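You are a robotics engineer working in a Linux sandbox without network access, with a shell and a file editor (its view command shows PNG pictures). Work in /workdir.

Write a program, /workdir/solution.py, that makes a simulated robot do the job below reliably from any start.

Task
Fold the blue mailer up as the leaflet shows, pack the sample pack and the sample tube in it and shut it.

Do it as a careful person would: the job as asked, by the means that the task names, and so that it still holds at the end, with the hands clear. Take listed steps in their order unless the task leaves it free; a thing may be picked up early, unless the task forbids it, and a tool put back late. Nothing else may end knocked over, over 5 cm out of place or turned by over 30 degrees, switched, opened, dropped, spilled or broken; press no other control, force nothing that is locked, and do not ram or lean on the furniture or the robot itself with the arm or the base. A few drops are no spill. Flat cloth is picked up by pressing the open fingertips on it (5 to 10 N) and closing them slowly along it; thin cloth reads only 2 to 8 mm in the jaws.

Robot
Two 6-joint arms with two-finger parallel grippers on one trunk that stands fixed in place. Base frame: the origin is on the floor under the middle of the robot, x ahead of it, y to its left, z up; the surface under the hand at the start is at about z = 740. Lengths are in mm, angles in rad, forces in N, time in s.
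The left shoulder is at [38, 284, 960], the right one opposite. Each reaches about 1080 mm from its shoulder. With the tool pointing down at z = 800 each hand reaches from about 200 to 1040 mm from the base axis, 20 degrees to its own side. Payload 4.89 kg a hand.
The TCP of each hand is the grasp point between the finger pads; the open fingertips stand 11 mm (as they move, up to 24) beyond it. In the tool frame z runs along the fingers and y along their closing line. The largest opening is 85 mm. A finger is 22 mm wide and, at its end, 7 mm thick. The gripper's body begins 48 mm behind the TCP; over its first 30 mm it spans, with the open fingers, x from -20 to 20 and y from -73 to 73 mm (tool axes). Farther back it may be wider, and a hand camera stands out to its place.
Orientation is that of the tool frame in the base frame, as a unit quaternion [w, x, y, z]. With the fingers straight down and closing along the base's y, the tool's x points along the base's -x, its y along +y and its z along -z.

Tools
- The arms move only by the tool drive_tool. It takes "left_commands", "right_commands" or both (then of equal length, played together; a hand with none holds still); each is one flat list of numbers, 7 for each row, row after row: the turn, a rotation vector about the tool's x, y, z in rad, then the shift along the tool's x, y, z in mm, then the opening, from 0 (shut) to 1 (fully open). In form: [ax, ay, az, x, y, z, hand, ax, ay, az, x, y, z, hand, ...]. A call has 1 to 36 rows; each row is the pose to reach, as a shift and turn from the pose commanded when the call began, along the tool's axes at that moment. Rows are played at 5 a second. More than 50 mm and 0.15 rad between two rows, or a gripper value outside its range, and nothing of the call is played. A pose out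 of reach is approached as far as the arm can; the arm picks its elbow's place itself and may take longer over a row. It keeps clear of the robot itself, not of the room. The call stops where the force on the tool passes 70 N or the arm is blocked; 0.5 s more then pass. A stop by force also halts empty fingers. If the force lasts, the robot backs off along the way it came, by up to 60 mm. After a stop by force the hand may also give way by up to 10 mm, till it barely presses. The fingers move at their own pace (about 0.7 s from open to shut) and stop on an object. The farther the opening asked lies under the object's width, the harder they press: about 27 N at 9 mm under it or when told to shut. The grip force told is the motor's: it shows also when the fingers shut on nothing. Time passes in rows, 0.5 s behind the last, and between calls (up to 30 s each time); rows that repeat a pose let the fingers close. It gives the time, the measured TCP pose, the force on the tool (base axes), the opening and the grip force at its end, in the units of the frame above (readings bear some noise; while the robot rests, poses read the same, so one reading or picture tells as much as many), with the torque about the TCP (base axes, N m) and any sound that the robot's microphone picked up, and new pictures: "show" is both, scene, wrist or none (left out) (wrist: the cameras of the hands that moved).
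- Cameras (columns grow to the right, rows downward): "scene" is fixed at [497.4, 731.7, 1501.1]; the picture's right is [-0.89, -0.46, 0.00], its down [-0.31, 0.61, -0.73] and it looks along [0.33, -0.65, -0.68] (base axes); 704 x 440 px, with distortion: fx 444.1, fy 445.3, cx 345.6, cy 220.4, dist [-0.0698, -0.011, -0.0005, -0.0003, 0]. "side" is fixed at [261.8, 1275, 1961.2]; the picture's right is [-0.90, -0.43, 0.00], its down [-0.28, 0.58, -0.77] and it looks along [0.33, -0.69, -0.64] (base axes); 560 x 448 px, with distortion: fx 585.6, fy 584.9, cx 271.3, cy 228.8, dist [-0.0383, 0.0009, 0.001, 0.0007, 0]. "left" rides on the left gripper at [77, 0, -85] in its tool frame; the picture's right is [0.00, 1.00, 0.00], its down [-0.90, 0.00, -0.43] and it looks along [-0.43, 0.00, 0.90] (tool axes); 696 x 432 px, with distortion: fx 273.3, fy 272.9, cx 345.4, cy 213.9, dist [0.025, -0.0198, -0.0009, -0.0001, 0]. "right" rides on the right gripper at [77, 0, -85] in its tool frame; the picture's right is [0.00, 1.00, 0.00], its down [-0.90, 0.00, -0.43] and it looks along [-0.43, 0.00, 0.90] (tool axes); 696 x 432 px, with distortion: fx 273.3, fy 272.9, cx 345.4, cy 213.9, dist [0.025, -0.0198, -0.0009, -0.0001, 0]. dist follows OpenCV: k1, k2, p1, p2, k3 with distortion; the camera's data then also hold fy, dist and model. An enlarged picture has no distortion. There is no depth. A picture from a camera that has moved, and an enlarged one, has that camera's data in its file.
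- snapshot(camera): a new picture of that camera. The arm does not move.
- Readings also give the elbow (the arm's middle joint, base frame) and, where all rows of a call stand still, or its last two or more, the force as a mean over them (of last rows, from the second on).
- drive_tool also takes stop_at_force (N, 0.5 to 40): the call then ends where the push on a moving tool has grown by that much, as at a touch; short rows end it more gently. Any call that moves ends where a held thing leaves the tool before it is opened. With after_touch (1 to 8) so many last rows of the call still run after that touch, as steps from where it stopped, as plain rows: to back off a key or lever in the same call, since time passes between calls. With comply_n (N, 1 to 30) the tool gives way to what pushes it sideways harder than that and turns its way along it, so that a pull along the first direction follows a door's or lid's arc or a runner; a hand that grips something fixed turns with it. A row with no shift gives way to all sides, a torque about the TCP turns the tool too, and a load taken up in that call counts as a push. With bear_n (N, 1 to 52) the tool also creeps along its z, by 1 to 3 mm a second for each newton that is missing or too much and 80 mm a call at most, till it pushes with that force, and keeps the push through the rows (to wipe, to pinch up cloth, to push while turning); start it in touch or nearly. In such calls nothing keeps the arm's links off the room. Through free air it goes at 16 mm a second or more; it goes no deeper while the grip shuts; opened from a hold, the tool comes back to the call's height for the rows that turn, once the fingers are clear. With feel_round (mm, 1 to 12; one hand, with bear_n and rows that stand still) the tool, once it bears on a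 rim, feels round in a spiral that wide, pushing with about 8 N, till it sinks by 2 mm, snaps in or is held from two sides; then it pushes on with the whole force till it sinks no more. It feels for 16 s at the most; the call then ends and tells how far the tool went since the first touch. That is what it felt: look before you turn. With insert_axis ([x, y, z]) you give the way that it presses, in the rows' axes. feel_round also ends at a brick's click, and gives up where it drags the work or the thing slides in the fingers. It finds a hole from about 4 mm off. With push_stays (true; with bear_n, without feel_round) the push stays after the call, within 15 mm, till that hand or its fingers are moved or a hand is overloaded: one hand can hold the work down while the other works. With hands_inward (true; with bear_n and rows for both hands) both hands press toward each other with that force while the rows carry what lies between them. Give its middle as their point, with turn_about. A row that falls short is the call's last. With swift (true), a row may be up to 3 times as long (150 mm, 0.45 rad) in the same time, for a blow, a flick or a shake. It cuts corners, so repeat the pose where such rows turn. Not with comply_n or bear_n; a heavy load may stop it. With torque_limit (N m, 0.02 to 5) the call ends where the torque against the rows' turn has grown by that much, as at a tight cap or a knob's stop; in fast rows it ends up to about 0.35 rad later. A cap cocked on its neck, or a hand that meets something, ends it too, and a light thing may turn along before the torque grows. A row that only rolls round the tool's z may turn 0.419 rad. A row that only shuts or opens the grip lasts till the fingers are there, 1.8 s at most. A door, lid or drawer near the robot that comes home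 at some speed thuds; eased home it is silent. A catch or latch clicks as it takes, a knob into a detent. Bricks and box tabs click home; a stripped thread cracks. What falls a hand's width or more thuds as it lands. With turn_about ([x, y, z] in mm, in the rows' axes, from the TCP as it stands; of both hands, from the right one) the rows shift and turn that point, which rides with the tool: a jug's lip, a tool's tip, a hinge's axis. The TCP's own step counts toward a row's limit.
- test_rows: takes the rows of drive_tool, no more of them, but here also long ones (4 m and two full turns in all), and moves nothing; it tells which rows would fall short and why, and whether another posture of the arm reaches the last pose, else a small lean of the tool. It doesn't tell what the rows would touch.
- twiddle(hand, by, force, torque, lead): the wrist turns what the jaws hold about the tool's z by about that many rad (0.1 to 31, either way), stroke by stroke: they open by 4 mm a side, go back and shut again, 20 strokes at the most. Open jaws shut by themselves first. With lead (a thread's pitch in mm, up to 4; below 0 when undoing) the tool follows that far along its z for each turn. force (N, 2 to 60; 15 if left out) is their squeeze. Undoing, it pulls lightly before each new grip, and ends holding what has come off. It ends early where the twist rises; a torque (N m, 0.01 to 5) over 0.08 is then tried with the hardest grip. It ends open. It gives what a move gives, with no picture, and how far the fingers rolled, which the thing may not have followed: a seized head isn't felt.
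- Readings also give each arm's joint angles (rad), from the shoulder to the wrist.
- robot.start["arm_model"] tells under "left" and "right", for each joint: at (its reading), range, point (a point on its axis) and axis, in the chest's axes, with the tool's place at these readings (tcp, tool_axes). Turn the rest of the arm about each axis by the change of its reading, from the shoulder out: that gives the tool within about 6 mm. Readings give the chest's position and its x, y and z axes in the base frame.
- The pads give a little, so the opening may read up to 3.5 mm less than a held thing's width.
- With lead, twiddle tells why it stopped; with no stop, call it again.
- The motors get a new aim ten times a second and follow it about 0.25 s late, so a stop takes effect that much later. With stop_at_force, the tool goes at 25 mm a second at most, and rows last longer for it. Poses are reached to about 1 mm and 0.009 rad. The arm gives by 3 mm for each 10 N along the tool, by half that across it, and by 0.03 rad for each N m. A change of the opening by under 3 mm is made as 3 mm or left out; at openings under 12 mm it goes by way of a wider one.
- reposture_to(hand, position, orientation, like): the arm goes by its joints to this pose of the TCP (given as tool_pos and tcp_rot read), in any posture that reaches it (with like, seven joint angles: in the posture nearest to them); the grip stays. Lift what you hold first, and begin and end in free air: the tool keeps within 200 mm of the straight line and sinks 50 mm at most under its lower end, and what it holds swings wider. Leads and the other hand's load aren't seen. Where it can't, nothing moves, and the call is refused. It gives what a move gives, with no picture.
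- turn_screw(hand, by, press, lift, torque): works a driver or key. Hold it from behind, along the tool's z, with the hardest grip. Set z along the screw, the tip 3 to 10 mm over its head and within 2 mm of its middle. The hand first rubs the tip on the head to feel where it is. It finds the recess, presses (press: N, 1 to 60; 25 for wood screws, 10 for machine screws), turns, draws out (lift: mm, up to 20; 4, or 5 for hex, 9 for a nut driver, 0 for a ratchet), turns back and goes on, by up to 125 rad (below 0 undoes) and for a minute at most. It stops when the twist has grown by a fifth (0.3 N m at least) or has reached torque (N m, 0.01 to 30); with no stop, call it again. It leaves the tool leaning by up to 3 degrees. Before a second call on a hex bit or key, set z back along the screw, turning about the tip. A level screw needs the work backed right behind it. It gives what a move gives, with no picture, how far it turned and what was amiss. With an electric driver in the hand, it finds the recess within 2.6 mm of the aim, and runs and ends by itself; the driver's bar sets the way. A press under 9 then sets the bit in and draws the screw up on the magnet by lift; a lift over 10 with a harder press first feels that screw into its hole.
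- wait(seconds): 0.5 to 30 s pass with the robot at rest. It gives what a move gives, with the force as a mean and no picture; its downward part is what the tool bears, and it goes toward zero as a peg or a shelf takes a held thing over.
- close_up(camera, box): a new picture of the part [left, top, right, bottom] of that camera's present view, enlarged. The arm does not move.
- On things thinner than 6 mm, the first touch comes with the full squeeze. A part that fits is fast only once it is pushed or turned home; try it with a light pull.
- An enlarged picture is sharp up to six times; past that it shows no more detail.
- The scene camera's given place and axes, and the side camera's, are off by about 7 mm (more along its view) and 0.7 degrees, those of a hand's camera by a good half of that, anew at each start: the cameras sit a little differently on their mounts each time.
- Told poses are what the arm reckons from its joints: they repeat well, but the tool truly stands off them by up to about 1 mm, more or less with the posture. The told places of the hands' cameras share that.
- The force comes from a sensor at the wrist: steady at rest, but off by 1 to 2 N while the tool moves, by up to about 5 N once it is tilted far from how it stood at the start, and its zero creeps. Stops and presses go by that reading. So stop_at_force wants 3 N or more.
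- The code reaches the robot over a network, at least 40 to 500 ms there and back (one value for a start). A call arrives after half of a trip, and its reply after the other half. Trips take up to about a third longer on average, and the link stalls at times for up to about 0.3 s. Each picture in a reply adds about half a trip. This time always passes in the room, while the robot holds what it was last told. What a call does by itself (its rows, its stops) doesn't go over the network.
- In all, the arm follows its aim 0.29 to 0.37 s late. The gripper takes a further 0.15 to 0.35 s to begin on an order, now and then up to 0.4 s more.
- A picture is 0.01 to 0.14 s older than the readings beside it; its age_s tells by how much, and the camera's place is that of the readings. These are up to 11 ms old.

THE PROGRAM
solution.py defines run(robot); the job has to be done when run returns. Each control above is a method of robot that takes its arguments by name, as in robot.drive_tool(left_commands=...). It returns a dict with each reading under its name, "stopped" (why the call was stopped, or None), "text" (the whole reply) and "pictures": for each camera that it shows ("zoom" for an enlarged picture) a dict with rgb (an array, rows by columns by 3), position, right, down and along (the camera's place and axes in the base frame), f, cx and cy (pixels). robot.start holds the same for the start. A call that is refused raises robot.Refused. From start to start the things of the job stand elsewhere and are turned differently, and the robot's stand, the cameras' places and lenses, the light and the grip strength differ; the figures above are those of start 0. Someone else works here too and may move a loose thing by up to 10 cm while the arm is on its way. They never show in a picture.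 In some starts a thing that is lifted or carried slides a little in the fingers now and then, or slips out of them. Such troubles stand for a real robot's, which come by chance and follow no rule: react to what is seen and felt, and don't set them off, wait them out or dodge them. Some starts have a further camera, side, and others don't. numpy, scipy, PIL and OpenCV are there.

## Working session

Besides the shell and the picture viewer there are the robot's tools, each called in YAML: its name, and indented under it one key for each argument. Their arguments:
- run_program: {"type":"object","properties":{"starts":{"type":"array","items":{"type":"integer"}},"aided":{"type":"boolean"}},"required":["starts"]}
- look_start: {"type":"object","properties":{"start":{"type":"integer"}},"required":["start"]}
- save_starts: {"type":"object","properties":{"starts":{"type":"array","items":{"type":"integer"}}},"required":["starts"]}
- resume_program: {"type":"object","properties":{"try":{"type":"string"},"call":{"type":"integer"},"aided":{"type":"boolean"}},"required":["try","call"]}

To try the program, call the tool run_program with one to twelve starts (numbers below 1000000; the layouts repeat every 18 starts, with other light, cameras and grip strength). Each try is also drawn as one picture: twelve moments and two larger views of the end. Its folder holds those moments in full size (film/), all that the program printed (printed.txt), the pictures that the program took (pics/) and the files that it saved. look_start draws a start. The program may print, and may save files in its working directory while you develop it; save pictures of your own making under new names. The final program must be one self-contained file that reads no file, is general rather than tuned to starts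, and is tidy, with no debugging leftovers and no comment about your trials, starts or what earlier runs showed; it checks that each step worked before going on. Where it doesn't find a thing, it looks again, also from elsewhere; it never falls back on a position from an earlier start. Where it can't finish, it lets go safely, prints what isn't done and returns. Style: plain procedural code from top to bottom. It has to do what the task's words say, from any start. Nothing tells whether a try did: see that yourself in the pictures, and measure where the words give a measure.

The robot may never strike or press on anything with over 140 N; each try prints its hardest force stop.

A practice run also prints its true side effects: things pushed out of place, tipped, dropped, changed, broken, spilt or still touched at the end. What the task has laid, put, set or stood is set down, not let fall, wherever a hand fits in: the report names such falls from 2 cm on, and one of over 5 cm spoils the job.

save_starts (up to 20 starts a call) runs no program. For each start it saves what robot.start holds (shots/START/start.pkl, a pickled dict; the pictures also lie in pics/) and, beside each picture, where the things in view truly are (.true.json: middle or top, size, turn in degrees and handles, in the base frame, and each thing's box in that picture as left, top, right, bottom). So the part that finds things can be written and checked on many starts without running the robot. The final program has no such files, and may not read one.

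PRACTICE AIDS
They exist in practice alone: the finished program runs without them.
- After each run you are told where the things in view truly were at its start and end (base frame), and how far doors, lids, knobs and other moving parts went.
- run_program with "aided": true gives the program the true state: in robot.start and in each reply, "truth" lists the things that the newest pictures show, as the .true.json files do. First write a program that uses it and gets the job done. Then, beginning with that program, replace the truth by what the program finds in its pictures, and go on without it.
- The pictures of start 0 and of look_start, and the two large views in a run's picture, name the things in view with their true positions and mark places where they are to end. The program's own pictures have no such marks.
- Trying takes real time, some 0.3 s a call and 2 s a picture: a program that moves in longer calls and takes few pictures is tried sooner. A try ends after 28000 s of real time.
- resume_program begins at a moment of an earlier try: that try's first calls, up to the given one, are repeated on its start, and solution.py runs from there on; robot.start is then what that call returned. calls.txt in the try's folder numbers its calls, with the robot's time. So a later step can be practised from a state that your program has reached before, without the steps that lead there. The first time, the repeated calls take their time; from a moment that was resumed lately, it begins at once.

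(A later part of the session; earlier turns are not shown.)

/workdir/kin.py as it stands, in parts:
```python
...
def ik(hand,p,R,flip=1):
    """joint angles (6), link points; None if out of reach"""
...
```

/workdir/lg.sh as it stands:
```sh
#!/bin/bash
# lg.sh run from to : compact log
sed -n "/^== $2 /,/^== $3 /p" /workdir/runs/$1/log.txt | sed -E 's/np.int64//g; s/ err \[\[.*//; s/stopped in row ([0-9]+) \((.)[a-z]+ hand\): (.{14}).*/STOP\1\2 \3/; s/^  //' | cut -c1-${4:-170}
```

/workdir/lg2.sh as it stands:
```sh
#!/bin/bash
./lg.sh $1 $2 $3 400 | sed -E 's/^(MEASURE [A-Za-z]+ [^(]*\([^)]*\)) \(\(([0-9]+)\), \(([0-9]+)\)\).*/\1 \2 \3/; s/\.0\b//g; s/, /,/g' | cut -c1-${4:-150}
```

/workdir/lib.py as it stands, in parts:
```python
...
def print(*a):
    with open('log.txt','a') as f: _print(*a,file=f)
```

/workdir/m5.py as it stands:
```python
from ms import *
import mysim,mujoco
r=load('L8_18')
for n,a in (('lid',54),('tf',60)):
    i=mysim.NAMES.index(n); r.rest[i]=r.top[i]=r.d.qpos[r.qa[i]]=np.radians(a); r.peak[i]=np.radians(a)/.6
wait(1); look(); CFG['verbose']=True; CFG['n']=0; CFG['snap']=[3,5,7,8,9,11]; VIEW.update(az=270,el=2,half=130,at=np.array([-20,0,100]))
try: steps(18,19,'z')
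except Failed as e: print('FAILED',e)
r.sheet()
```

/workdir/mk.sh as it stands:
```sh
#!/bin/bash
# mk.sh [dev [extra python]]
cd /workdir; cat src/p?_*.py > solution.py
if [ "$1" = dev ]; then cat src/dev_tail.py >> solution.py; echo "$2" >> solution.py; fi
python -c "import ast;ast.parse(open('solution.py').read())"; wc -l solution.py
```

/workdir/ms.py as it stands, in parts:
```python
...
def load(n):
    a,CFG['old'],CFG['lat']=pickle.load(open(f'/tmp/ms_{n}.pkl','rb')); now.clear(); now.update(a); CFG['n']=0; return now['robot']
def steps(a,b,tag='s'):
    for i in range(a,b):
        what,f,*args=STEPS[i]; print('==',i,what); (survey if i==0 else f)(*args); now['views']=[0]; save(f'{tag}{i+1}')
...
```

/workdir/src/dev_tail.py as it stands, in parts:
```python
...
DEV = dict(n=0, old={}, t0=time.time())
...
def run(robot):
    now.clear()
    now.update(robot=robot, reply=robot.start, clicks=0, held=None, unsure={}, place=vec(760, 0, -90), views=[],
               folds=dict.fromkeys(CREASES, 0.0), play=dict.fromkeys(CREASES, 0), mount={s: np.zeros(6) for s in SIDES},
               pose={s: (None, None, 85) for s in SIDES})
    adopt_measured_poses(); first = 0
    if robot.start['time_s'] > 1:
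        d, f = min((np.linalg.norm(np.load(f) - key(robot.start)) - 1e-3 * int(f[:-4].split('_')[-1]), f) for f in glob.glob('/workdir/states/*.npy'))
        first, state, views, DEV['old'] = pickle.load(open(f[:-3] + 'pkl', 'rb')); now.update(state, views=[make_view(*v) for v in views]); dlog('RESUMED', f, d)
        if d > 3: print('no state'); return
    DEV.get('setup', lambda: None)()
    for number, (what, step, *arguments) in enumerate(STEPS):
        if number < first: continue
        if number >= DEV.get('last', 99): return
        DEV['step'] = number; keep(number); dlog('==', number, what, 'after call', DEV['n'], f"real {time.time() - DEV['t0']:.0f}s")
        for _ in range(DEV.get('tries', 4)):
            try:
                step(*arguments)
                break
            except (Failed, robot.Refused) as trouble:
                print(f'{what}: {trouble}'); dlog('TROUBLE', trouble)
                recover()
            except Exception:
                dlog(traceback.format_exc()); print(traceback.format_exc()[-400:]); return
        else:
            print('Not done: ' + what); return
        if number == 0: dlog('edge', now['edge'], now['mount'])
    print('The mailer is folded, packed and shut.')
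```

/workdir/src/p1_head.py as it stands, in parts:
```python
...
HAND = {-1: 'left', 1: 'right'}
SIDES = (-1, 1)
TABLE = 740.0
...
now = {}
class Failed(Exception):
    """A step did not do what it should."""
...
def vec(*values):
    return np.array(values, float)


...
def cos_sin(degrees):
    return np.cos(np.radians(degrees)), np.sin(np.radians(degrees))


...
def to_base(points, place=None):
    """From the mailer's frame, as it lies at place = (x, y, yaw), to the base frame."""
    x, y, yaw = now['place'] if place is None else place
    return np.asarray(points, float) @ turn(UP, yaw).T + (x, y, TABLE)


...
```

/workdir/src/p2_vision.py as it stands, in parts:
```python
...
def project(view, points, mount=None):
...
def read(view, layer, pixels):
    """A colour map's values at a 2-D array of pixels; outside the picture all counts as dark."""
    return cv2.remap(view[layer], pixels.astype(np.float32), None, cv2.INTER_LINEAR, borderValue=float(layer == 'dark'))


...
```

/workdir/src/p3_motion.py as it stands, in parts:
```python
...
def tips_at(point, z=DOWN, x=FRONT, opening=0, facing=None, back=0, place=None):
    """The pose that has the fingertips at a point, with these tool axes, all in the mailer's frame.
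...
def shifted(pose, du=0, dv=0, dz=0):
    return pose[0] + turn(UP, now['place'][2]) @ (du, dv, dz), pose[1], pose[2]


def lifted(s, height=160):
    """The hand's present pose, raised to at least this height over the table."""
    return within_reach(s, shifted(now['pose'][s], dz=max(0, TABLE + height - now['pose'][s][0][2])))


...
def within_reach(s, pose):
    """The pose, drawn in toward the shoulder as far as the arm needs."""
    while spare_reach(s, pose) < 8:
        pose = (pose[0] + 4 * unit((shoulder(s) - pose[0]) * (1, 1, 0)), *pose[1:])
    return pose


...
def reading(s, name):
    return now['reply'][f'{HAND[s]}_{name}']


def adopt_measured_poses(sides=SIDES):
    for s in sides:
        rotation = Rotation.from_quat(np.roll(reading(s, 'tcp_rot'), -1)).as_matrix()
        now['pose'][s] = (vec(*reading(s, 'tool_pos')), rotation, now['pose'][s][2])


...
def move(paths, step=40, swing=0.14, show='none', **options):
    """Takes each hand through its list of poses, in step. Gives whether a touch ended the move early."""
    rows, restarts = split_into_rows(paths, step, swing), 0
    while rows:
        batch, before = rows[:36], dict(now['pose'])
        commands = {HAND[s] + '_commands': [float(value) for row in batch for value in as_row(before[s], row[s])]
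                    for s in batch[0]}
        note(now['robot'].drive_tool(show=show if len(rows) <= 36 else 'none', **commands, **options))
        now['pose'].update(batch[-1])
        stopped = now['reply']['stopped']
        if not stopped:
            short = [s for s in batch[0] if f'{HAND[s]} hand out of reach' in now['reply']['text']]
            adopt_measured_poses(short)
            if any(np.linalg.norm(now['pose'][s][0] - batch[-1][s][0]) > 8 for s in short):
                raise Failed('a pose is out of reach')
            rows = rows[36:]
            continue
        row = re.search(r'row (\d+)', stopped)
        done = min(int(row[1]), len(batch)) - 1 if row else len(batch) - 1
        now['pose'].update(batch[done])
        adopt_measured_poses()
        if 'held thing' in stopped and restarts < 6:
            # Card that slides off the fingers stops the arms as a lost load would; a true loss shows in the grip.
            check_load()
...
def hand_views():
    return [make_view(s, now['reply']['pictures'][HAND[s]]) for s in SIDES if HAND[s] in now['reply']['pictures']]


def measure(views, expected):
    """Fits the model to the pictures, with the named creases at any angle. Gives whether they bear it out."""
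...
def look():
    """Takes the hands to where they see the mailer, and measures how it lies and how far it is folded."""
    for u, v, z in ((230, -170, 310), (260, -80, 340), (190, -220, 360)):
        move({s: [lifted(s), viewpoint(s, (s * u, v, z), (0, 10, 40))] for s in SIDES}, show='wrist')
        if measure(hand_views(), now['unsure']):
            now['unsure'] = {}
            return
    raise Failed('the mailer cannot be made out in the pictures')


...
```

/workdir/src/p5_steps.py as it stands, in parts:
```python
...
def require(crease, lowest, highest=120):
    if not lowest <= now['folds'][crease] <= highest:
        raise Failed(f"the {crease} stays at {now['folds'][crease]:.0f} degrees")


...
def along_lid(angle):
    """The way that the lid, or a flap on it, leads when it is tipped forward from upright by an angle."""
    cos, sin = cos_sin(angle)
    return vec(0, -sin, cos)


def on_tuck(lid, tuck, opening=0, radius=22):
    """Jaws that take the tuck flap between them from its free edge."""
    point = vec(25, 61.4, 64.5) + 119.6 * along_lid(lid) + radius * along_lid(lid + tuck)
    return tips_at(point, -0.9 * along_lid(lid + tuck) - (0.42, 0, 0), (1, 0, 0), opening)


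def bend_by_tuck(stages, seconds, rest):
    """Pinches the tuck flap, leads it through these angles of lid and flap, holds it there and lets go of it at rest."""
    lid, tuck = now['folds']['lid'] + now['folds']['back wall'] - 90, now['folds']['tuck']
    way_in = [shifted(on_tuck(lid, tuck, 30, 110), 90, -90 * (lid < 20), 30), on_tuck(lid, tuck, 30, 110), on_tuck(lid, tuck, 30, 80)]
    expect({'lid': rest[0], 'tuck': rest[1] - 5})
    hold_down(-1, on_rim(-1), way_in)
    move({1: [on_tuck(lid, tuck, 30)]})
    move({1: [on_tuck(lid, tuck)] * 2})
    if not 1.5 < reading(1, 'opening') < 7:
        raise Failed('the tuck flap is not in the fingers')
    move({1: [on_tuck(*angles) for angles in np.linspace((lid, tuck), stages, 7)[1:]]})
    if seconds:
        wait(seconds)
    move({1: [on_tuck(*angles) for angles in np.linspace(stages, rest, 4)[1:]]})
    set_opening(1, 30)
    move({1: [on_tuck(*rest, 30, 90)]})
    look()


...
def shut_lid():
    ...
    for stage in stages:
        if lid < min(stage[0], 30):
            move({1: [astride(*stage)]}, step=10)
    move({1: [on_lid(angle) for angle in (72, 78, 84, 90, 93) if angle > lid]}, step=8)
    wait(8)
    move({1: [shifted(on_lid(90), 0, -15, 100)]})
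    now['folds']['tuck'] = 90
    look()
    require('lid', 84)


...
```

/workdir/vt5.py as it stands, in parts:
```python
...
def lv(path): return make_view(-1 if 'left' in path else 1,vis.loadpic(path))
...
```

```bash
cd /workdir && python - <<'E'
def sub(f,a,b,n=1):
    s=open(f).read(); assert s.count(a)==n,(f,a,s.count(a)); open(f,'w').write(s.replace(a,b))
p5='src/p5_steps.py'
sub(p5,'''    """Jaws that take the tuck flap between them from its free edge."""''','''    """Jaws that take the tuck flap between them from its free edge; the wrist cannot point far above level."""''')
sub(p5,"-0.9 * along_lid(lid + tuck) - (0.42, 0, 0), (1, 0, 0), opening)","-0.9 * along_lid(min(lid + tuck, 96)) - (0.42, 0, 0), (1, 0, 0), opening)")
sub(p5,'''    point = vec(25, 61.4, 64.5) + 119.6 * along_lid(lid) + radius * along_lid(lid + tuck)
    return tips_at(point, -0.9 * along_lid(min(lid + tuck, 96))''','''    point, way = vec(25, 61.4, 64.5) + 119.6 * along_lid(lid) + 22 * along_lid(lid + tuck), along_lid(min(lid + tuck, 96))
    return tips_at(point + back * way, -0.9 * way''')
sub(p5,"def on_tuck(lid, tuck, opening=0, radius=22):","def on_tuck(lid, tuck, opening=0, back=0):")
sub(p5,'''    way_in = [shifted(on_tuck(lid, tuck, 30, 110), 90, -90 * (lid < 20), 30), on_tuck(lid, tuck, 30, 110), on_tuck(lid, tuck, 30, 80)]
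''','''    wide = 30 if lid < 20 else 44
    way_in = [shifted(on_tuck(lid, tuck, wide, 88), 90, -90 * (lid < 20)), on_tuck(lid, tuck, wide, 88), on_tuck(lid, tuck, wide, 58)]
''')
sub(p5,"move({1: [on_tuck(lid, tuck, 30)]})","move({1: [on_tuck(lid, tuck, wide)]})")
sub(p5,"on_tuck(*rest, 30, 90)","on_tuck(*rest, 30, 68)")
sub(p5,"def bend_by_tuck(stages, seconds, rest):","def bend_by_tuck(bent, seconds, rest):")
sub(p5,"leads it through these angles of lid and flap, holds it there and lets go of it at rest.","bends lid and flap to a pair of angles for a while, and lets go of them at rest.")
sub(p5,"np.linspace((lid, tuck), stages, 7)","np.linspace((lid, tuck), bent, 7)")
sub(p5,"np.linspace(stages, rest, 4)","np.linspace(bent, rest, 4)")
sub('src/dev_tail.py',"        first, state,","        if 'state' in DEV: d, f = 0, f\"/workdir/states/{DEV['state']}.npy\"\n        first, state,")
sub('src/dev_tail.py',"    DEV.get('setup', lambda: None)()","        DEV.get('setup', lambda: None)()")
E
python m5.py | sed -E 's/ (base|bw|lbe|lfe|rbe|rfe)-(pack|tube|liw|lwt|rwt|low|row|riw):[0-9.]+//g; s/L.pad-lwt:[0-9]+//g' | cut -c1-220 | grep -v "^$" | awk 'NR<14 || NR>22'
cat > m6.py <<'E'
from ms import *
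r=load('L8_17'); CFG['verbose']=True
try: steps(17,19,'z')
except Failed as e: print('FAILED',e)
E
python m6.py | sed -E 's/ (base|bw|lbe|lfe|rbe|rfe)-(pack|tube|liw|lwt|rwt|low|row|riw):[0-9.]+//g; s/L.pad-lwt:[0-9]+//g' | cut -c1-160; ls states | grep "start45_18"
```

```text
398.9 look: [715, 0] -90 lid=55 tf=60 |
== 18 shut the lid
402.8   1 hold_down:539: [715, 0] -90  | WARN{'right q4': 4.82}
403.9   2 hold_down:540: [715, 0] -90  |  
404.8   3 bend_by_tuck:1155: [715, 0] -90  |  
405.7   4 bend_by_tuck:1156: [715, 0] -90 tf=46 |   Rapad-tf:8 Rbpad-tf:15
408.4   5 bend_by_tuck:1159: [715, 0] -90 bw=88 lid=-30 tf=61 |   Rapad-tf:11 Rbpad-tf:19
416.4   6 bend_by_tuck:1161: [715, -1] -90 lid=-27 tf=58 |   Rapad-tf:11 Rbpad-tf:15
418.1   7 bend_by_tuck:1162: [715, -1] -90 bw=87 lid=14 |   Rapad-tf:12 Rbpad-tf:15
419.3   8 set_opening:530: [715, -1] -90  |  
420.2   9 bend_by_tuck:1164: [715, -1] -90  |  
423.3   10 look:593: [715, -1] -90 bw=84 tf=60 |
423.3 look: [715, -1] -90  | 
437.3   20 shut_lid:1202: [715, -1] -90 bw=92 lid=90 tf=89 |   Rapad-tf:4 Rbpad-lid:6 base-tf:3 fw-tf:3
445.3   21 shut_lid:1203: [715, -1] -90  |   Rbpad-lid:3 base-tf:2 fw-tf:2
446.4   22 shut_lid:1204: [715, -1] -90  |   fw-tf:2
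448.9   23 look:593: [715, -1] -90  | fw-tf:2
448.9 look: [715, -1] -90  | 
== 17 fold the tuck flap
383.8   1 hold_down:539: [715, 0] -90  |
384.9   2 hold_down:540: [715, 0] -90  |  
385.8   3 bend_by_tuck:1155: [715, 0] -90  |  
386.7   4 bend_by_tuck:1156: [715, 0] -90 bw=86 tf=-2 |   Rapad-tf:10 Rbpad-tf:10
389.6   5 bend_by_tuck:1159: [715, 0] -90 bw=84 lid=7 tf=92 |   Rapad-tf:12 Rbpad-tf:15
391.3   6 bend_by_tuck:1162: [715, 0] -90 tf=50 |   Rapad-tf:10 Rbpad-tf:12
392.6   7 set_opening:530: [715, 0] -90 lid=4 tf=45 |   Rbpad-tf:0.3
393.5   8 bend_by_tuck:1164: [715, 0] -90  |  
396.2   9 look:593: [715, 0] -90  |
396.2 look: [715, 0] -90  | 
== 18 shut the lid
399.3   10 hold_down:539: [715, 0] -90  |
400.4   11 hold_down:540: [715, 0] -90  |  
401.3   12 shut_lid:1201: [715, 0] -90 bw=89 tf=50 |   Rapad-tf:1.2
402.2   13 shut_lid:1201: [715, 0] -90 lid=7 tf=65 |   Rapad-tf:2
403.1   14 shut_lid:1201: [715, 0] -90 bw=92 lid=9 tf=81 |   Rapad-tf:5
404.2   15 shut_lid:1201: [715, 0] -90 lid=19 tf=91 |   Rapad-tf:6
405.5   16 shut_lid:1201: [715, 0] -90 lid=34 tf=101 |   Rapad-tf:6
406.6   17 shut_lid:1201: [715, 0] -90 bw=89 lid=50 tf=106 |   Rapad-tf:6
407.5   18 shut_lid:1201: [715, 0] -90 bw=84 lid=64 tf=102 |   Rapad-tf:5
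408.4   19 shut_lid:1201: [715, 0] -90 lid=70 |   Rapad-tf:5
409.3   20 shut_lid:1201: [715, 0] -90 lid=74 tf=98 |   Rapad-tf:4
411.8   21 shut_lid:1202: [715, 0] -90 bw=92 lid=90 tf=89 |   Rapad-tf:4 Rbpad-lid:6 base-tf:3 fw-tf:3
419.8   22 shut_lid:1203: [715, 0] -90  |   Rbpad-lid:3 base-tf:2 fw-tf:2
420.9   23 shut_lid:1204: [715, 0] -90  |   fw-tf:2
423.4   24 look:593: [715, -1] -90  | fw-tf:2
423.4 look: [715, -1] -90  | 
031_start45_18.npy
031_start45_18.pkl
```

```bash
cd /workdir && ./mk.sh dev "DEV.update(tries=3, state='031_start45_18', setup=lambda: (adopt_measured_poses(), expect({'lid': 55, 'tuck': 60}), look()))"
```

```text
1344 solution.py
```

resume_program:
  try: "031_start45"
  call: 227
  aided: true

```text
start 45: the program ran to its end; ended at 625 s after 19 calls; force stops 0; side effects: none; picture: runs/032_start45/film.png
truly, at the start (base frame, mm): blue mailer middle [726.0, 102.0, 741.0], turned -64.0 degrees; sample pack middle [744.0, 337.0, 749.0], turned 90.0 degrees; blue mailer inside top [730.0, 104.0, 743.0], turned -64.0 degrees; sample tube middle [740.0, -263.0, 748.0], turned 1.0 degrees; blue mailer left inner wall middle [636.0, 285.0, 741.0], turned to 0.0 degrees (shut 90.0, open 0.0); blue mailer right front ear middle [700.0, -52.0, 741.0], turned to -0.0 degrees (shut 90.0, open 0.0); blue mailer left wall top middle [651.0, 255.0, 741.0], turned to 0.0 degrees (shut 90.0, open 0.0); blue mailer left back ear middle [752.0, 257.0, 741.0], turned to 0.0 degrees (shut 90.0, open 0.0); blue mailer left outer wall middle [666.0, 223.0, 741.0], turned to 0.0 degrees (shut 90.0, open 0.0); blue mailer left lid wing middle [841.0, 288.0, 741.0], turned to 0.0 degrees (shut 90.0, open 0.0); blue mailer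 right inner wall middle [816.0, -81.0, 741.0], turned to 0.0 degrees (shut 90.0, open 0.0); blue mailer right wall top middle [801.0, -50.0, 741.0], turned to 0.0 degrees (shut 90.0, open 0.0); blue mailer right outer wall middle [786.0, -19.0, 741.0], turned to 0.0 degrees (shut 90.0, open 0.0); blue mailer left front ear middle [587.0, 176.0, 741.0], turned to -0.0 degrees (shut 90.0, open 0.0); blue mailer front wall middle [643.0, 61.0, 741.0], turned to 0.0 degrees (shut 90.0, open 0.0); blue mailer back wall middle [810.0, 144.0, 741.0], turned to -0.0 degrees (shut 90.0, open 0.0)
truly, at the end (base frame, mm): blue mailer middle [666.0, -1.0, 741.0], turned -90.0 degrees; sample pack middle [654.0, -17.0, 752.0], turned 89.0 degrees; blue mailer inside top [670.0, -1.0, 743.0], turned -90.0 degrees; sample tube middle [702.0, 4.0, 751.0], turned 90.0 degrees; blue mailer tuck flap middle [604.0, -1.0, 862.0], turned to 61.8 degrees (shut 90.0, open 0.0); blue mailer right lid wing middle [663.0, -90.0, 821.0], turned to 97.1 degrees (shut 90.0, open 0.0); blue mailer right wall top middle [666.0, -101.0, 805.0], turned to 88.9 degrees (shut 90.0, open 0.0); blue mailer lid middle [678.0, -1.0, 840.0], turned to 53.2 degrees (shut 90.0, open 0.0); blue mailer right front ear middle [633.0, -101.0, 771.0], turned to 89.6 degrees (shut 90.0, open 0.0); blue mailer right outer wall middle [666.0, -104.0, 773.0], turned to 89.6 degrees (shut 90.0, open 0.0); blue mailer right inner wall middle [666.0, -97.0, 774.0], turned to 90.4 degrees (shut 90.0, open 0.0); blue mailer right back ear middle [700.0, -101.0, 771.0], turned to 89.6 degrees (shut 90.0, open 0.0); blue mailer front wall middle [605.0, -1.0, 773.0], turned to 90.8 degrees (shut 90.0, open 0.0); blue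 mailer left lid wing middle [663.0, 88.0, 821.0], turned to 98.1 degrees (shut 90.0, open 0.0); blue mailer back wall middle [727.0, -1.0, 773.0], turned to 91.1 degrees (shut 90.0, open 0.0); blue mailer left wall top middle [666.0, 99.0, 804.0], turned to 93.3 degrees (shut 90.0, open 0.0)
truly, parts that move: blue mailer left inner wall turns from 90 (shut) to 0 (open) degrees: 0 at the start, -0.9 to 99.3 on the way, 86 at the end; blue mailer right front ear turns from 90 (shut) to 0 (open) degrees: -0 at the start, -23.6 to 160.5 on the way, 89.6 at the end; blue mailer left wall top turns from 90 (shut) to 0 (open) degrees: 0 at the start, -0.4 to 98.2 on the way, 93.3 at the end; blue mailer left back ear turns from 90 (shut) to 0 (open) degrees: 0 at the start, -23.3 to 161.1 on the way, 89.6 at the end; blue mailer left outer wall turns from 90 (shut) to 0 (open) degrees: 0 at the start, 0 to 90.2 on the way, 89.6 at the end; blue mailer left lid wing turns from 90 (shut) to 0 (open) degrees: 0 at the start, 0 to 170.3 on the way, 98.1 at the end; blue mailer right inner wall turns from 90 (shut) to 0 (open) degrees: 0 at the start, -0.6 to 109.1 on the way, 90.4 at the end; blue mailer right wall top turns from 90 (shut) to 0 (open) degrees: 0 at the start, 0 to 99.5 on the way, 88.9 at the end
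shut the lid: a pose is out of reach
while getting clear: a pose is out of reach
shut the lid: a pose is out of reach
while getting clear: a pose is out of reach
shut the lid: a pose is out of reach
while getting clear: a pose is out of reach
Not done: shut the lid
```

```bash
cd /workdir; sed -E 's/np.int64//g' runs/032_start45/log.txt | cut -c1-420 | head -14
```

```text
RESUMED /workdir/states/031_start45_18.npy 0
  1 582.9 look:593 tf=62 lid=53 | l[-1,0,1]w84.9 r[0,1,0]w85.1
MEASURE True [666.6, -1.8, -89.8] ([666.0, -1.0], -90.0) ((519), (546)) fw=90 bw=90 lid=54(53) tf=61(62) llw=99(98) rlw=100(97) err [[0.8, 0.2, -0.4], [0.5, 0.6, -0.8]] 2.4s
== 18 shut the lid after call 1 real 2755s
  2 588.4 hold_down:539  | l[-1,0,0]w40.0 r[0,2,0]w44.4 right hand out of reach, approached as far as the arm can: row 11 (row 11: joint 4 at its end (1 is at the shoulder); short by 10.0 mm and 0.087 rad)
TROUBLE a pose is out of reach
  3 590.0 back_off:554  | l[-1,0,0]w55.9 r[0,2,0]w44.4
  4 591.7 back_off:556 bw=91 | l[-1,0,0]w55.9 r[0,2,0]w44.4
  5 593.3 back_off:554  | l[-1,1,0]w55.9 r[0,2,0]w60.5
  6 594.2 back_off:556  | l[-1,0,0]w55.9 r[0,2,-1]w60.5 right hand out of reach, approached as far as the arm can: row 1 (row 1: joint 4 at its end (1 is at the shoulder); short by 9.0 mm and 0.0 rad)
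  7 597.4 look:593  | l[-1,0,1]w84.9 r[0,1,0]w85.1
MEASURE True [666.4, -1.7, -89.9] ([666.0, -1.0], -90.0) ((516), (531)) fw=91(91) bw=90(91) lid=55(53) tf=60(62) llw=100(98) rlw=101(97) err [[-17.6, -1.0, 127.0], [-0.6, 0.5, -0.2]] 1.7s
  8 602.2 hold_down:539  | l[-1,0,1]w40.5 r[0,1,0]w43.7 right hand out of reach, approached as far as the arm can: row 11 (row 11: joint 4 at its end (1 is at the shoulder); short by 11.0 mm and 0.087 rad)
TROUBLE a pose is out of reach
```

```bash
cd /workdir && python - <<'E'
def sub(f,a,b,n=1):
    s=open(f).read(); assert s.count(a)==n,(f,a,s.count(a)); open(f,'w').write(s.replace(a,b))
p3,p5='src/p3_motion.py','src/p5_steps.py'
sub(p5,'''    point, way = vec(25, 61.4, 64.5) + 119.6 * along_lid(lid) + 22 * along_lid(lid + tuck), along_lid(min(lid + tuck, 96))
''','''    point = vec(25, 61.4, 64.5) + 119.6 * along_lid(lid) + 22 * along_lid(lid + tuck)
    way = along_lid(min(lid + tuck, 96 - lid / 4))
''')
sub(p3,'''        if not stopped:
            short = [s for s in batch[0] if f'{HAND[s]} hand out of reach' in now['reply']['text']]
            adopt_measured_poses(short)
            if any(np.linalg.norm(now['pose'][s][0] - batch[-1][s][0]) > 8 for s in short):
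                raise Failed('a pose is out of reach')
''','''        if 'out of reach' in now['reply']['text']:
            adopt_measured_poses()
            raise Failed('a pose is out of reach')
        if not stopped:
''')
sub(p3,'''    """The hand's present pose, raised to at least this height over the table."""
    return within_reach(s, shifted(now['pose'][s], dz=max(0, TABLE + height - now['pose'][s][0][2])))''',
'''    """The hand's present pose, raised to at least this height over the table; near the trunk, also moved aside."""
    position, rotation, opening = now['pose'][s]
    rise = max(0, TABLE + height - position[2])
    return within_reach(s, (position + (0, -s * rise * (position[0] < 560), rise), rotation, opening))''')
sub(p3,'''        if measure(hand_views(), now['unsure']):''','''        adopt_measured_poses([s for s in SIDES if np.linalg.norm(reading(s, 'tool_pos') - now['pose'][s][0]) > 3.5])
        if measure(hand_views(), now['unsure']):''')
E
cat > q4.py <<'E'
from ms import *
import kin
r=load('L8_18')
for x in (666,716):
  now['place']=vec(x,0,-90)
  for name,p in (('w0',shifted(on_tuck(54,61,44,88),90)),('w1',on_tuck(54,61,44,88)),('w2',on_tuck(54,61,44,0)),('40',on_tuck(40,61)),('26',on_tuck(26,60)),('norm',on_tuck(-2,96)),('end',on_tuck(-30,58))):
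    k=kin.ik('right',p[0],p[1],1); q=k['q']; print(x,name,round((q[3]+.8)%(2*np.pi)-.8,2),round(k['slack']),end='; ')
  print()
E
python q4.py; python m5.py | grep -o "WARN.*\|FAILED.*\|look: .*"
```

```text
666 w0 4.87 522; 666 w1 4.66 459; 666 w2 4.52 396; 666 40 4.51 384; 666 26 4.43 373; 666 norm 4.46 308; 666 end 2.74 234; 
716 w0 4.73 484; 716 w1 4.57 426; 716 w2 4.42 358; 716 40 4.42 346; 716 26 4.34 333; 716 norm 4.37 267; 716 end 2.66 189; 
look: [715, 0] -90 lid=55 tf=60 | base-pack:0.3 base-tube:0.2 lfe-lwt:0.4 rfe-rwt:0.4
look: [721, -28] -88  | 
look: [721, -29] -88  | 
```

```bash
cd /workdir && python - <<'E'
def sub(f,a,b,n=1):
    s=open(f).read(); assert s.count(a)==n,(f,a,s.count(a)); open(f,'w').write(s.replace(a,b))
p3,p5='src/p3_motion.py','src/p5_steps.py'
sub(p5,'''    wide = 30 if lid < 20 else 44
    way_in = [shifted(on_tuck(lid, tuck, wide, 88), 90, -90 * (lid < 20)), on_tuck(lid, tuck, wide, 88), on_tuck(lid, tuck, wide, 58)]
''','''    wide, detour = (30, (90, -90, 0)) if lid < 20 else (44, (0, 0, 90))
    way_in = [shifted(on_tuck(lid, tuck, wide, 88), *detour), on_tuck(lid, tuck, wide, 88), on_tuck(lid, tuck, wide, 58)]
''')
E
python m5.py | sed -E 's/ (base|bw|lbe|lfe|rbe|rfe)-(pack|tube|liw|lwt|rwt|low|row|riw):[0-9.]+//g; s/L.pad-lwt:[0-9]+//g' | cut -c1-160 | head -14
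```

```text
398.9 look: [715, 0] -90 lid=55 tf=60 |
== 18 shut the lid
402.4   1 hold_down:540: [715, 0] -90  |
403.5   2 hold_down:541: [715, 0] -90  |  
404.4   3 bend_by_tuck:1158: [715, 0] -90  |  
405.3   4 bend_by_tuck:1159: [719, -1] -88 lid=60 tf=32 |   Rapad-tf:12 Rbpad-tf:19
407.8   5 bend_by_tuck:1162: [719, -1] -88 bw=92 lid=-33 tf=62 |  Rapad-tf:13 Rbpad-tf:24
415.8   6 bend_by_tuck:1164: [719, -2] -88 lid=-31 tf=59 |  Rapad-tf:13 Rbpad-tf:17
417.5   7 bend_by_tuck:1165: [719, -2] -88 lid=10 |  Rapad-tf:12 Rbpad-tf:17
418.7   8 set_opening:531: [720, -29] -88 lwt=70 liw=102 |  base-ltab0:74 base-ltab1:74
419.6   9 bend_by_tuck:1167: [720, -29] -88 liw=101 | base-ltab0:65 base-ltab1:65
422.7   10 look:594: [720, -29] -88 bw=90 lwt=75 liw=95 | base-ltab0:59 base-ltab1:59
422.7 look: [720, -29] -88  | 
425.8   11 hold_down:540: [720, -29] -88 lwt=79 liw=89 | base-ltab0:39 base-ltab1:39
```

```bash
cd /workdir && ./mk.sh dev "DEV.update(tries=2, state='031_start45_18', setup=lambda: (adopt_measured_poses(), expect({'lid': 55, 'tuck': 60}), look()))"
```

```text
1347 solution.py
```

resume_program:
  try: "031_start45"
  call: 227
  aided: true

```text
start 45: the program ran to its end; ended at 645 s after 23 calls; force stops 0; side effects: none; picture: runs/033_start45/film.png
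truly, at the start (base frame, mm): blue mailer middle [726.0, 102.0, 741.0], turned -64.0 degrees; sample pack middle [744.0, 337.0, 749.0], turned 90.0 degrees; blue mailer inside top [730.0, 104.0, 743.0], turned -64.0 degrees; sample tube middle [740.0, -263.0, 748.0], turned 1.0 degrees; blue mailer left inner wall middle [636.0, 285.0, 741.0], turned to 0.0 degrees (shut 90.0, open 0.0); blue mailer right front ear middle [700.0, -52.0, 741.0], turned to -0.0 degrees (shut 90.0, open 0.0); blue mailer left wall top middle [651.0, 255.0, 741.0], turned to 0.0 degrees (shut 90.0, open 0.0); blue mailer left back ear middle [752.0, 257.0, 741.0], turned to 0.0 degrees (shut 90.0, open 0.0); blue mailer left outer wall middle [666.0, 223.0, 741.0], turned to 0.0 degrees (shut 90.0, open 0.0); blue mailer left lid wing middle [841.0, 288.0, 741.0], turned to 0.0 degrees (shut 90.0, open 0.0); blue mailer right inner wall middle [816.0, -81.0, 741.0], turned to 0.0 degrees (shut 90.0, open 0.0); blue mailer right wall top middle [801.0, -50.0, 741.0], turned to 0.0 degrees (shut 90.0, open 0.0); blue mailer right outer wall middle [786.0, -19.0, 741.0], turned to 0.0 degrees (shut 90.0, open 0.0); blue mailer left front ear middle [587.0, 176.0, 741.0], turned to -0.0 degrees (shut 90.0, open 0.0); blue mailer front wall middle [643.0, 61.0, 741.0], turned to 0.0 degrees (shut 90.0, open 0.0); blue mailer back wall middle [810.0, 144.0, 741.0], turned to -0.0 degrees (shut 90.0, open 0.0)
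truly, at the end (base frame, mm): blue mailer left wall top middle [669.0, 97.0, 804.0], turned to 93.3 degrees (shut 90.0, open 0.0); blue mailer right wall top middle [671.0, -103.0, 805.0], turned to 88.9 degrees (shut 90.0, open 0.0); blue mailer left lid wing middle [669.0, 86.0, 779.0], turned to 98.1 degrees (shut 90.0, open 0.0); blue mailer right lid wing middle [671.0, -92.0, 779.0], turned to 97.0 degrees (shut 90.0, open 0.0); blue mailer left outer wall middle [669.0, 100.0, 773.0], turned to 89.6 degrees (shut 90.0, open 0.0); blue mailer right outer wall middle [671.0, -107.0, 773.0], turned to 89.6 degrees (shut 90.0, open 0.0); blue mailer right inner wall middle [671.0, -100.0, 774.0], turned to 90.4 degrees (shut 90.0, open 0.0); blue mailer left inner wall middle [669.0, 93.0, 773.0], turned to 86.0 degrees (shut 90.0, open 0.0); blue mailer lid middle [670.0, -3.0, 802.0], turned to 91.0 degrees (shut 90.0, open 0.0); blue mailer front wall middle [608.0, -4.0, 773.0], turned to 89.2 degrees (shut 90.0, open 0.0); blue mailer tuck flap middle [611.0, -4.0, 772.0], turned to 88.6 degrees (shut 90.0, open 0.0); blue mailer back wall middle [731.0, -3.0, 773.0], turned to 91.2 degrees (shut 90.0, open 0.0)
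truly, parts that move: blue mailer left inner wall turns from 90 (shut) to 0 (open) degrees: 0 at the start, 0 to 86 on the way, 86 at the end; blue mailer right front ear turns from 90 (shut) to 0 (open) degrees: -0 at the start, -0 to -0 on the way, -0 at the end; blue mailer left wall top turns from 90 (shut) to 0 (open) degrees: 0 at the start, 0 to 93.3 on the way, 93.3 at the end; blue mailer left back ear turns from 90 (shut) to 0 (open) degrees: 0 at the start, 0 to 0 on the way, 0 at the end; blue mailer left outer wall turns from 90 (shut) to 0 (open) degrees: 0 at the start, 0 to 90.4 on the way, 89.6 at the end; blue mailer left lid wing turns from 90 (shut) to 0 (open) degrees: 0 at the start, 0 to 98.1 on the way, 98.1 at the end; blue mailer right inner wall turns from 90 (shut) to 0 (open) degrees: 0 at the start, 0 to 90.4 on the way, 90.4 at the end; blue mailer right wall top turns from 90 (shut) to 0 (open) degrees: 0 at the start, 0 to 88.9 on the way, 88.9 at the end
The mailer is folded, packed and shut.
```

```bash
cd /workdir; ./lg2.sh 033_start45 18 19 150
```

```text
== 18 shut the lid after call 1 real 20s
2 589.1 hold_down:540  | l[-1,1,0]w40 r[0,2,0]w44.4
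3 590.5 hold_down:541  | l[-2,-1,12]w40.5 r[0,1,0]w44.4
4 591.6 bend_by_tuck:1158  | l[-2,-1,12]w40.5 r[0,1,0]w44.4
5 593.4 bend_by_tuck:1159 tf=22 lid=62 bw=88 mailer[671,0,741,-88,0] pack[660,-16,752,91,0] tube[707,6,751,92,0] | l[-2,2,10]w40.5 r[3,-1,3]w3.2
6 596.2 bend_by_tuck:1162 tf=56 lid=-26 mailer[671,-2,741,-89,0] pack[659,-18,752,90,0] tube[707,3,751,91,0] | l[0,2,10]w40.5 r[-4,1,3]w3.2
7 604.8 bend_by_tuck:1164  | l[0,2,10]w40.5 r[-3,1,3]w3.2
8 606.7 bend_by_tuck:1165 lid=11 bw=90 | l[-2,1,10]w40.5 r[2,2,0]w3.2
9 609.7 bend_by_tuck:1166 lid=6 | l[-1,1,10]w40.5 r[0,2,0]w29.9
10 610.9 bend_by_tuck:1167  | l[-1,2,10]w40.5 r[0,2,-1]w29.9
11 614.3 look:594  | l[-1,0,0]w85.1 r[0,1,0]w85.1
MEASURE True [670.7,-3.9,-89.1] ([670,-3],-89) 464 594
12 619.7 hold_down:540 tf=64 lid=8 | l[-1,1,0]w40.5 r[0,0,1]w52.4
13 621.1 hold_down:541  | l[-2,-1,13]w41.2 r[0,0,0]w52.4
14 622.6 shut_lid:1204 tf=95 lid=15 | l[-1,-1,13]w41.2 r[-1,-1,2]w48.8
15 624.2 shut_lid:1204 tf=103 lid=30 | l[-2,-1,13]w40.7 r[0,-1,4]w46.7
16 625.5 shut_lid:1204 tf=109 lid=45 | l[-1,-1,13]w40.7 r[1,-1,4]w43.2
17 626.7 shut_lid:1204 tf=112 lid=54 | l[-2,-1,13]w40.7 r[1,-2,4]w42.8
18 627.8 shut_lid:1204 lid=60 | l[-1,-1,12]w40.7 r[0,-2,3]w42.8
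19 629 shut_lid:1204 tf=110 lid=65 | l[-2,-1,13]w40.7 r[-1,-2,3]w43.7
20 631.7 shut_lid:1205 tf=89 lid=91 | l[-1,-1,12]w40.7 r[1,1,2]w42.1
21 640.3 shut_lid:1206  | l[-1,-1,13]w40.7 r[1,1,2]w42.1
22 641.7 shut_lid:1207  | l[-2,-1,13]w40.7 r[0,1,0]w41.6
23 644.4 look:594  | l[-1,-1,1]w85.1 r[0,1,0]w85.1
MEASURE True [670.6,-4.6,-89.5]  ((561),(593)) fw=89(89) bw=89(91) lid=84(91) tf=85(89) llw=102(98) rlw=103(97)
```

```bash
cd /workdir && cat vt5.py | head -40; for f in runs/031_*/log.txt; do tail -1 $f | grep -o "lid=.*rlw=[0-9()]*"; done; ls runs/033_start45/pics | tail -5
```

```text
"""Replays measure() over a run's looks. usage: vt5.py run [run...]"""
import numpy as np, cv2, glob, vis, time, json, re, pickle, sys
G={}
for f in sorted(glob.glob('/workdir/src/p?_*.py')): exec(compile(open(f).read(),f,'exec'),G)
globals().update({k:v for k,v in G.items() if k[0]!='_'})
def lv(path): return make_view(-1 if 'left' in path else 1,vis.loadpic(path))
def short(n): return {'lid':'lid','tuck':'tf','left wing':'llw','right wing':'rlw'}.get(n) or ''.join(w[0] for w in n.split())
def looks(run):
    P=[f[:-9] for f in sorted(glob.glob(f'runs/{run}/pics/*_left.png'))][4:]; out=[]
    for p in P:
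        try: a,b=(json.load(open(f'{p}_{h}.json')) for h in('left','right'))
        except: continue
        if all(1045<j['position'][2]<1105 and j['along'][2]>-.8 for j in(a,b)) and 330<a['position'][1]-b['position'][1]<560: out.append(p)
    return out
def cases(run):
    L=looks(run); T={}; i=0; fn=''; step=0
    for l in open(f'runs/{run}/log.txt'):
        if l.startswith('=='): step=int(l.split()[1])
        m=re.match(r'  \d+ [\d.]+ (\w+):\d+ (.*?)\|',l)
        if m:
            T.update({k:float(v) for k,v in re.findall(r'(\w+)=(-?\d+)',m[2])})
            if m[1]!='look': fn=m[1]
        if l.startswith('MEASURE'):
            h=HAND[-1 if step%2 else 1]
            e={'crease_back_wall':{'back wall':26},'fold_back_wall':{'back wall':84},'right_back_wall':{'back wall':84},'fold_front_wall':{'front wall':85},'slide_box':{'front wall':85},
               'fold_ears':{h+' front ear':76,h+' back ear':90},'crease_side':{h+' outer wall':42,h+' wall top':54},'close_side':{h+' outer wall':90,h+' wall top':90,h+' inner wall':90},
               'fold_wing':{h+' wing':100},'fold_tuck':{'tuck':47},'shut_lid':{'lid':90,'tuck':90}}.get(fn,{})
            yield step,fn,e,dict(T),L[i],eval(re.search(r'\[.*?\]',l)[0]); i+=1
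if __name__=='__main__':
  for run in sys.argv[1:]:
    now.update(pickle.load(open(f'states/{run}_1.pkl','rb'))[1])
    for step,fn,e,T,p,pl in cases(run):
        if step<4: now['place']=vec(*pl); continue
        if fn=='slide_box': now['place']=vec(*pl)
        V=[lv(f'{p}_{h}.png') for h in('left','right')]; t=time.time(); ok=measure(V,e)
        print(run,p[-3:],fn,ok,*map(int,support(V,now['place'],now['folds'])),' '.join(f"{short(k)}={v:.0f}({T.get(short(k),0):.0f})" for k,v in now['folds'].items() if k in e or abs(v-T.get(short(k),0))>4),f'{time.time()-t:.1f}s')
lid=102(90) tf=80 llw=99(99) rlw=98(98)
lid=101(91) tf=80 llw=98(99) rlw=98(97)
lid=106(91) tf=76 llw=97(98) rlw=98(98)
lid=101(91) tf=80 llw=99(98) rlw=99(99)
lid=98(90) tf=82 llw=98(98) rlw=99(99)
lid=104(91) tf=78 llw=97(98) rlw=98(98)
lid=99(91) tf=81 llw=97(98) rlw=98(97)
lid=57(54) tf=59(63) lfe=87(90) llw=104(98) rfe=85(90) rlw=101(97)
lid=102(90) tf=80 llw=98(99) rlw=98(98)
lid=97(90) tf=82 llw=98(98) rlw=99(99)
lid=99(90) tf=82 llw=98(98) rlw=98(98)
285_right.png
297_left.json
297_left.png
297_right.json
297_right.png
```

```bash
cd /workdir && python -c "
import cv2,numpy as np
a=[cv2.imread(f'runs/033_start45/pics/297_{h}.png')[90:330,180:520] for h in('left','right')]
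cv2.imwrite('/tmp/a.png',cv2.resize(np.hstack(a),None,fx=2,fy=2,interpolation=cv2.INTER_CUBIC))"
```

```text
(no output)
```

View /tmp/a.png

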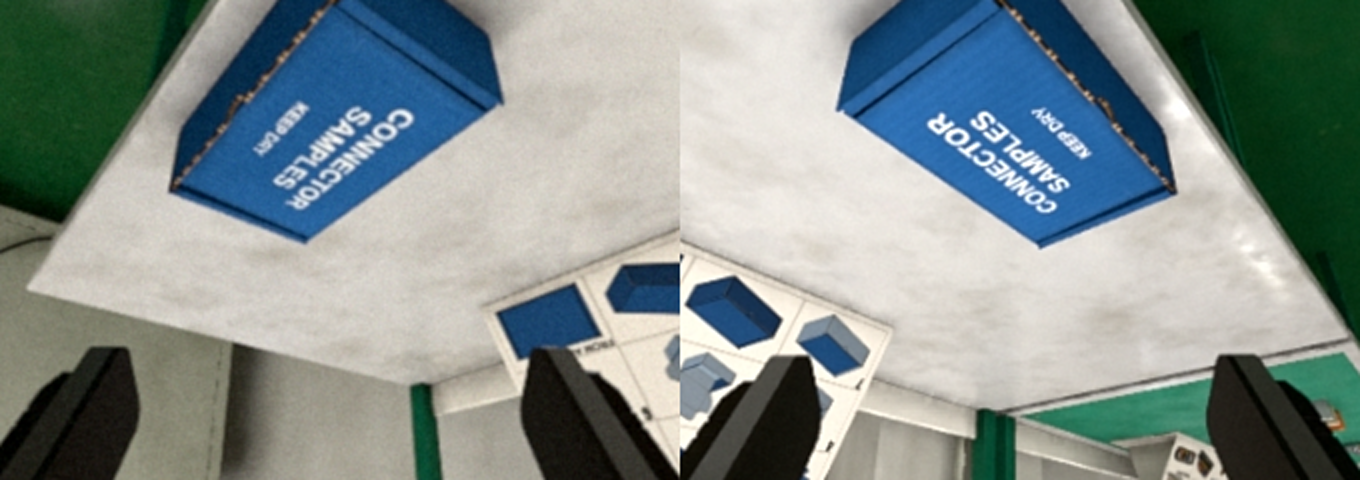

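```bash
cd /workdir && cat >> src/p2_vision.py <<'E'


def lid_by_its_print(views):
    """A nearly shut lid hardly shows in the outline; this is the angle at which its print looks alike from both hands."""
    def likeness(angle):
        cos, sin = cos_sin(angle)
        points = to_base(np.dstack([u, 61.4 - radius * sin, 66 + radius * cos]))
        return np.corrcoef([read(view, 'grey', project(view, points)).ravel() for view in views])[0, 1]

    u, radius = np.meshgrid(np.arange(-80, 81), np.arange(15, 106))
    return max(range(66, 97), key=likeness)
E
cat > vt6.py <<'E'
from vt5 import *
for run in sorted(glob.glob('runs/031_*'))+['runs/033_start45']:
    run=run[5:]
    if run in('031_start44','031_start45'): continue
    now.update(pickle.load(open(f'states/{run}_18.pkl','rb'))[1])
    p=sorted(glob.glob(f'runs/{run}/pics/*_left.png'))[-1][:-9]
    V=[lv(f'{p}_{h}.png') for h in('left','right')]; ok=measure(V,{'lid':90,'tuck':90}) if not now['folds'].update(tuck=90) else 0
    print(run,ok,round(now['folds']['lid']),lid_by_its_print(V))
E
python vt6.py
```

```text
031_start36 True 102 90
031_start37 True 101 91
031_start38 True 106 93
031_start39 True 84 92
031_start40 True 98 92
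031_start41 True 104 92
031_start42 True 99 93
031_start48 True 102 91
031_start50 True 97 91
031_start53 True 99 91
033_start45 True 104 91
```

```bash
cd /workdir && python - <<'E'
def sub(f,a,b,n=1):
    s=open(f).read(); assert s.count(a)==n,(f,a,s.count(a)); open(f,'w').write(s.replace(a,b))
sub('src/p5_steps.py',"""    require('lid', 84)""","""    if now['folds']['lid'] > 70:
        now['folds']['lid'] = lid_by_its_print(now['views'])
    require('lid', 87)""")
E
./mk.sh dev "DEV['tries']=4"
```

```text
1360 solution.py
```

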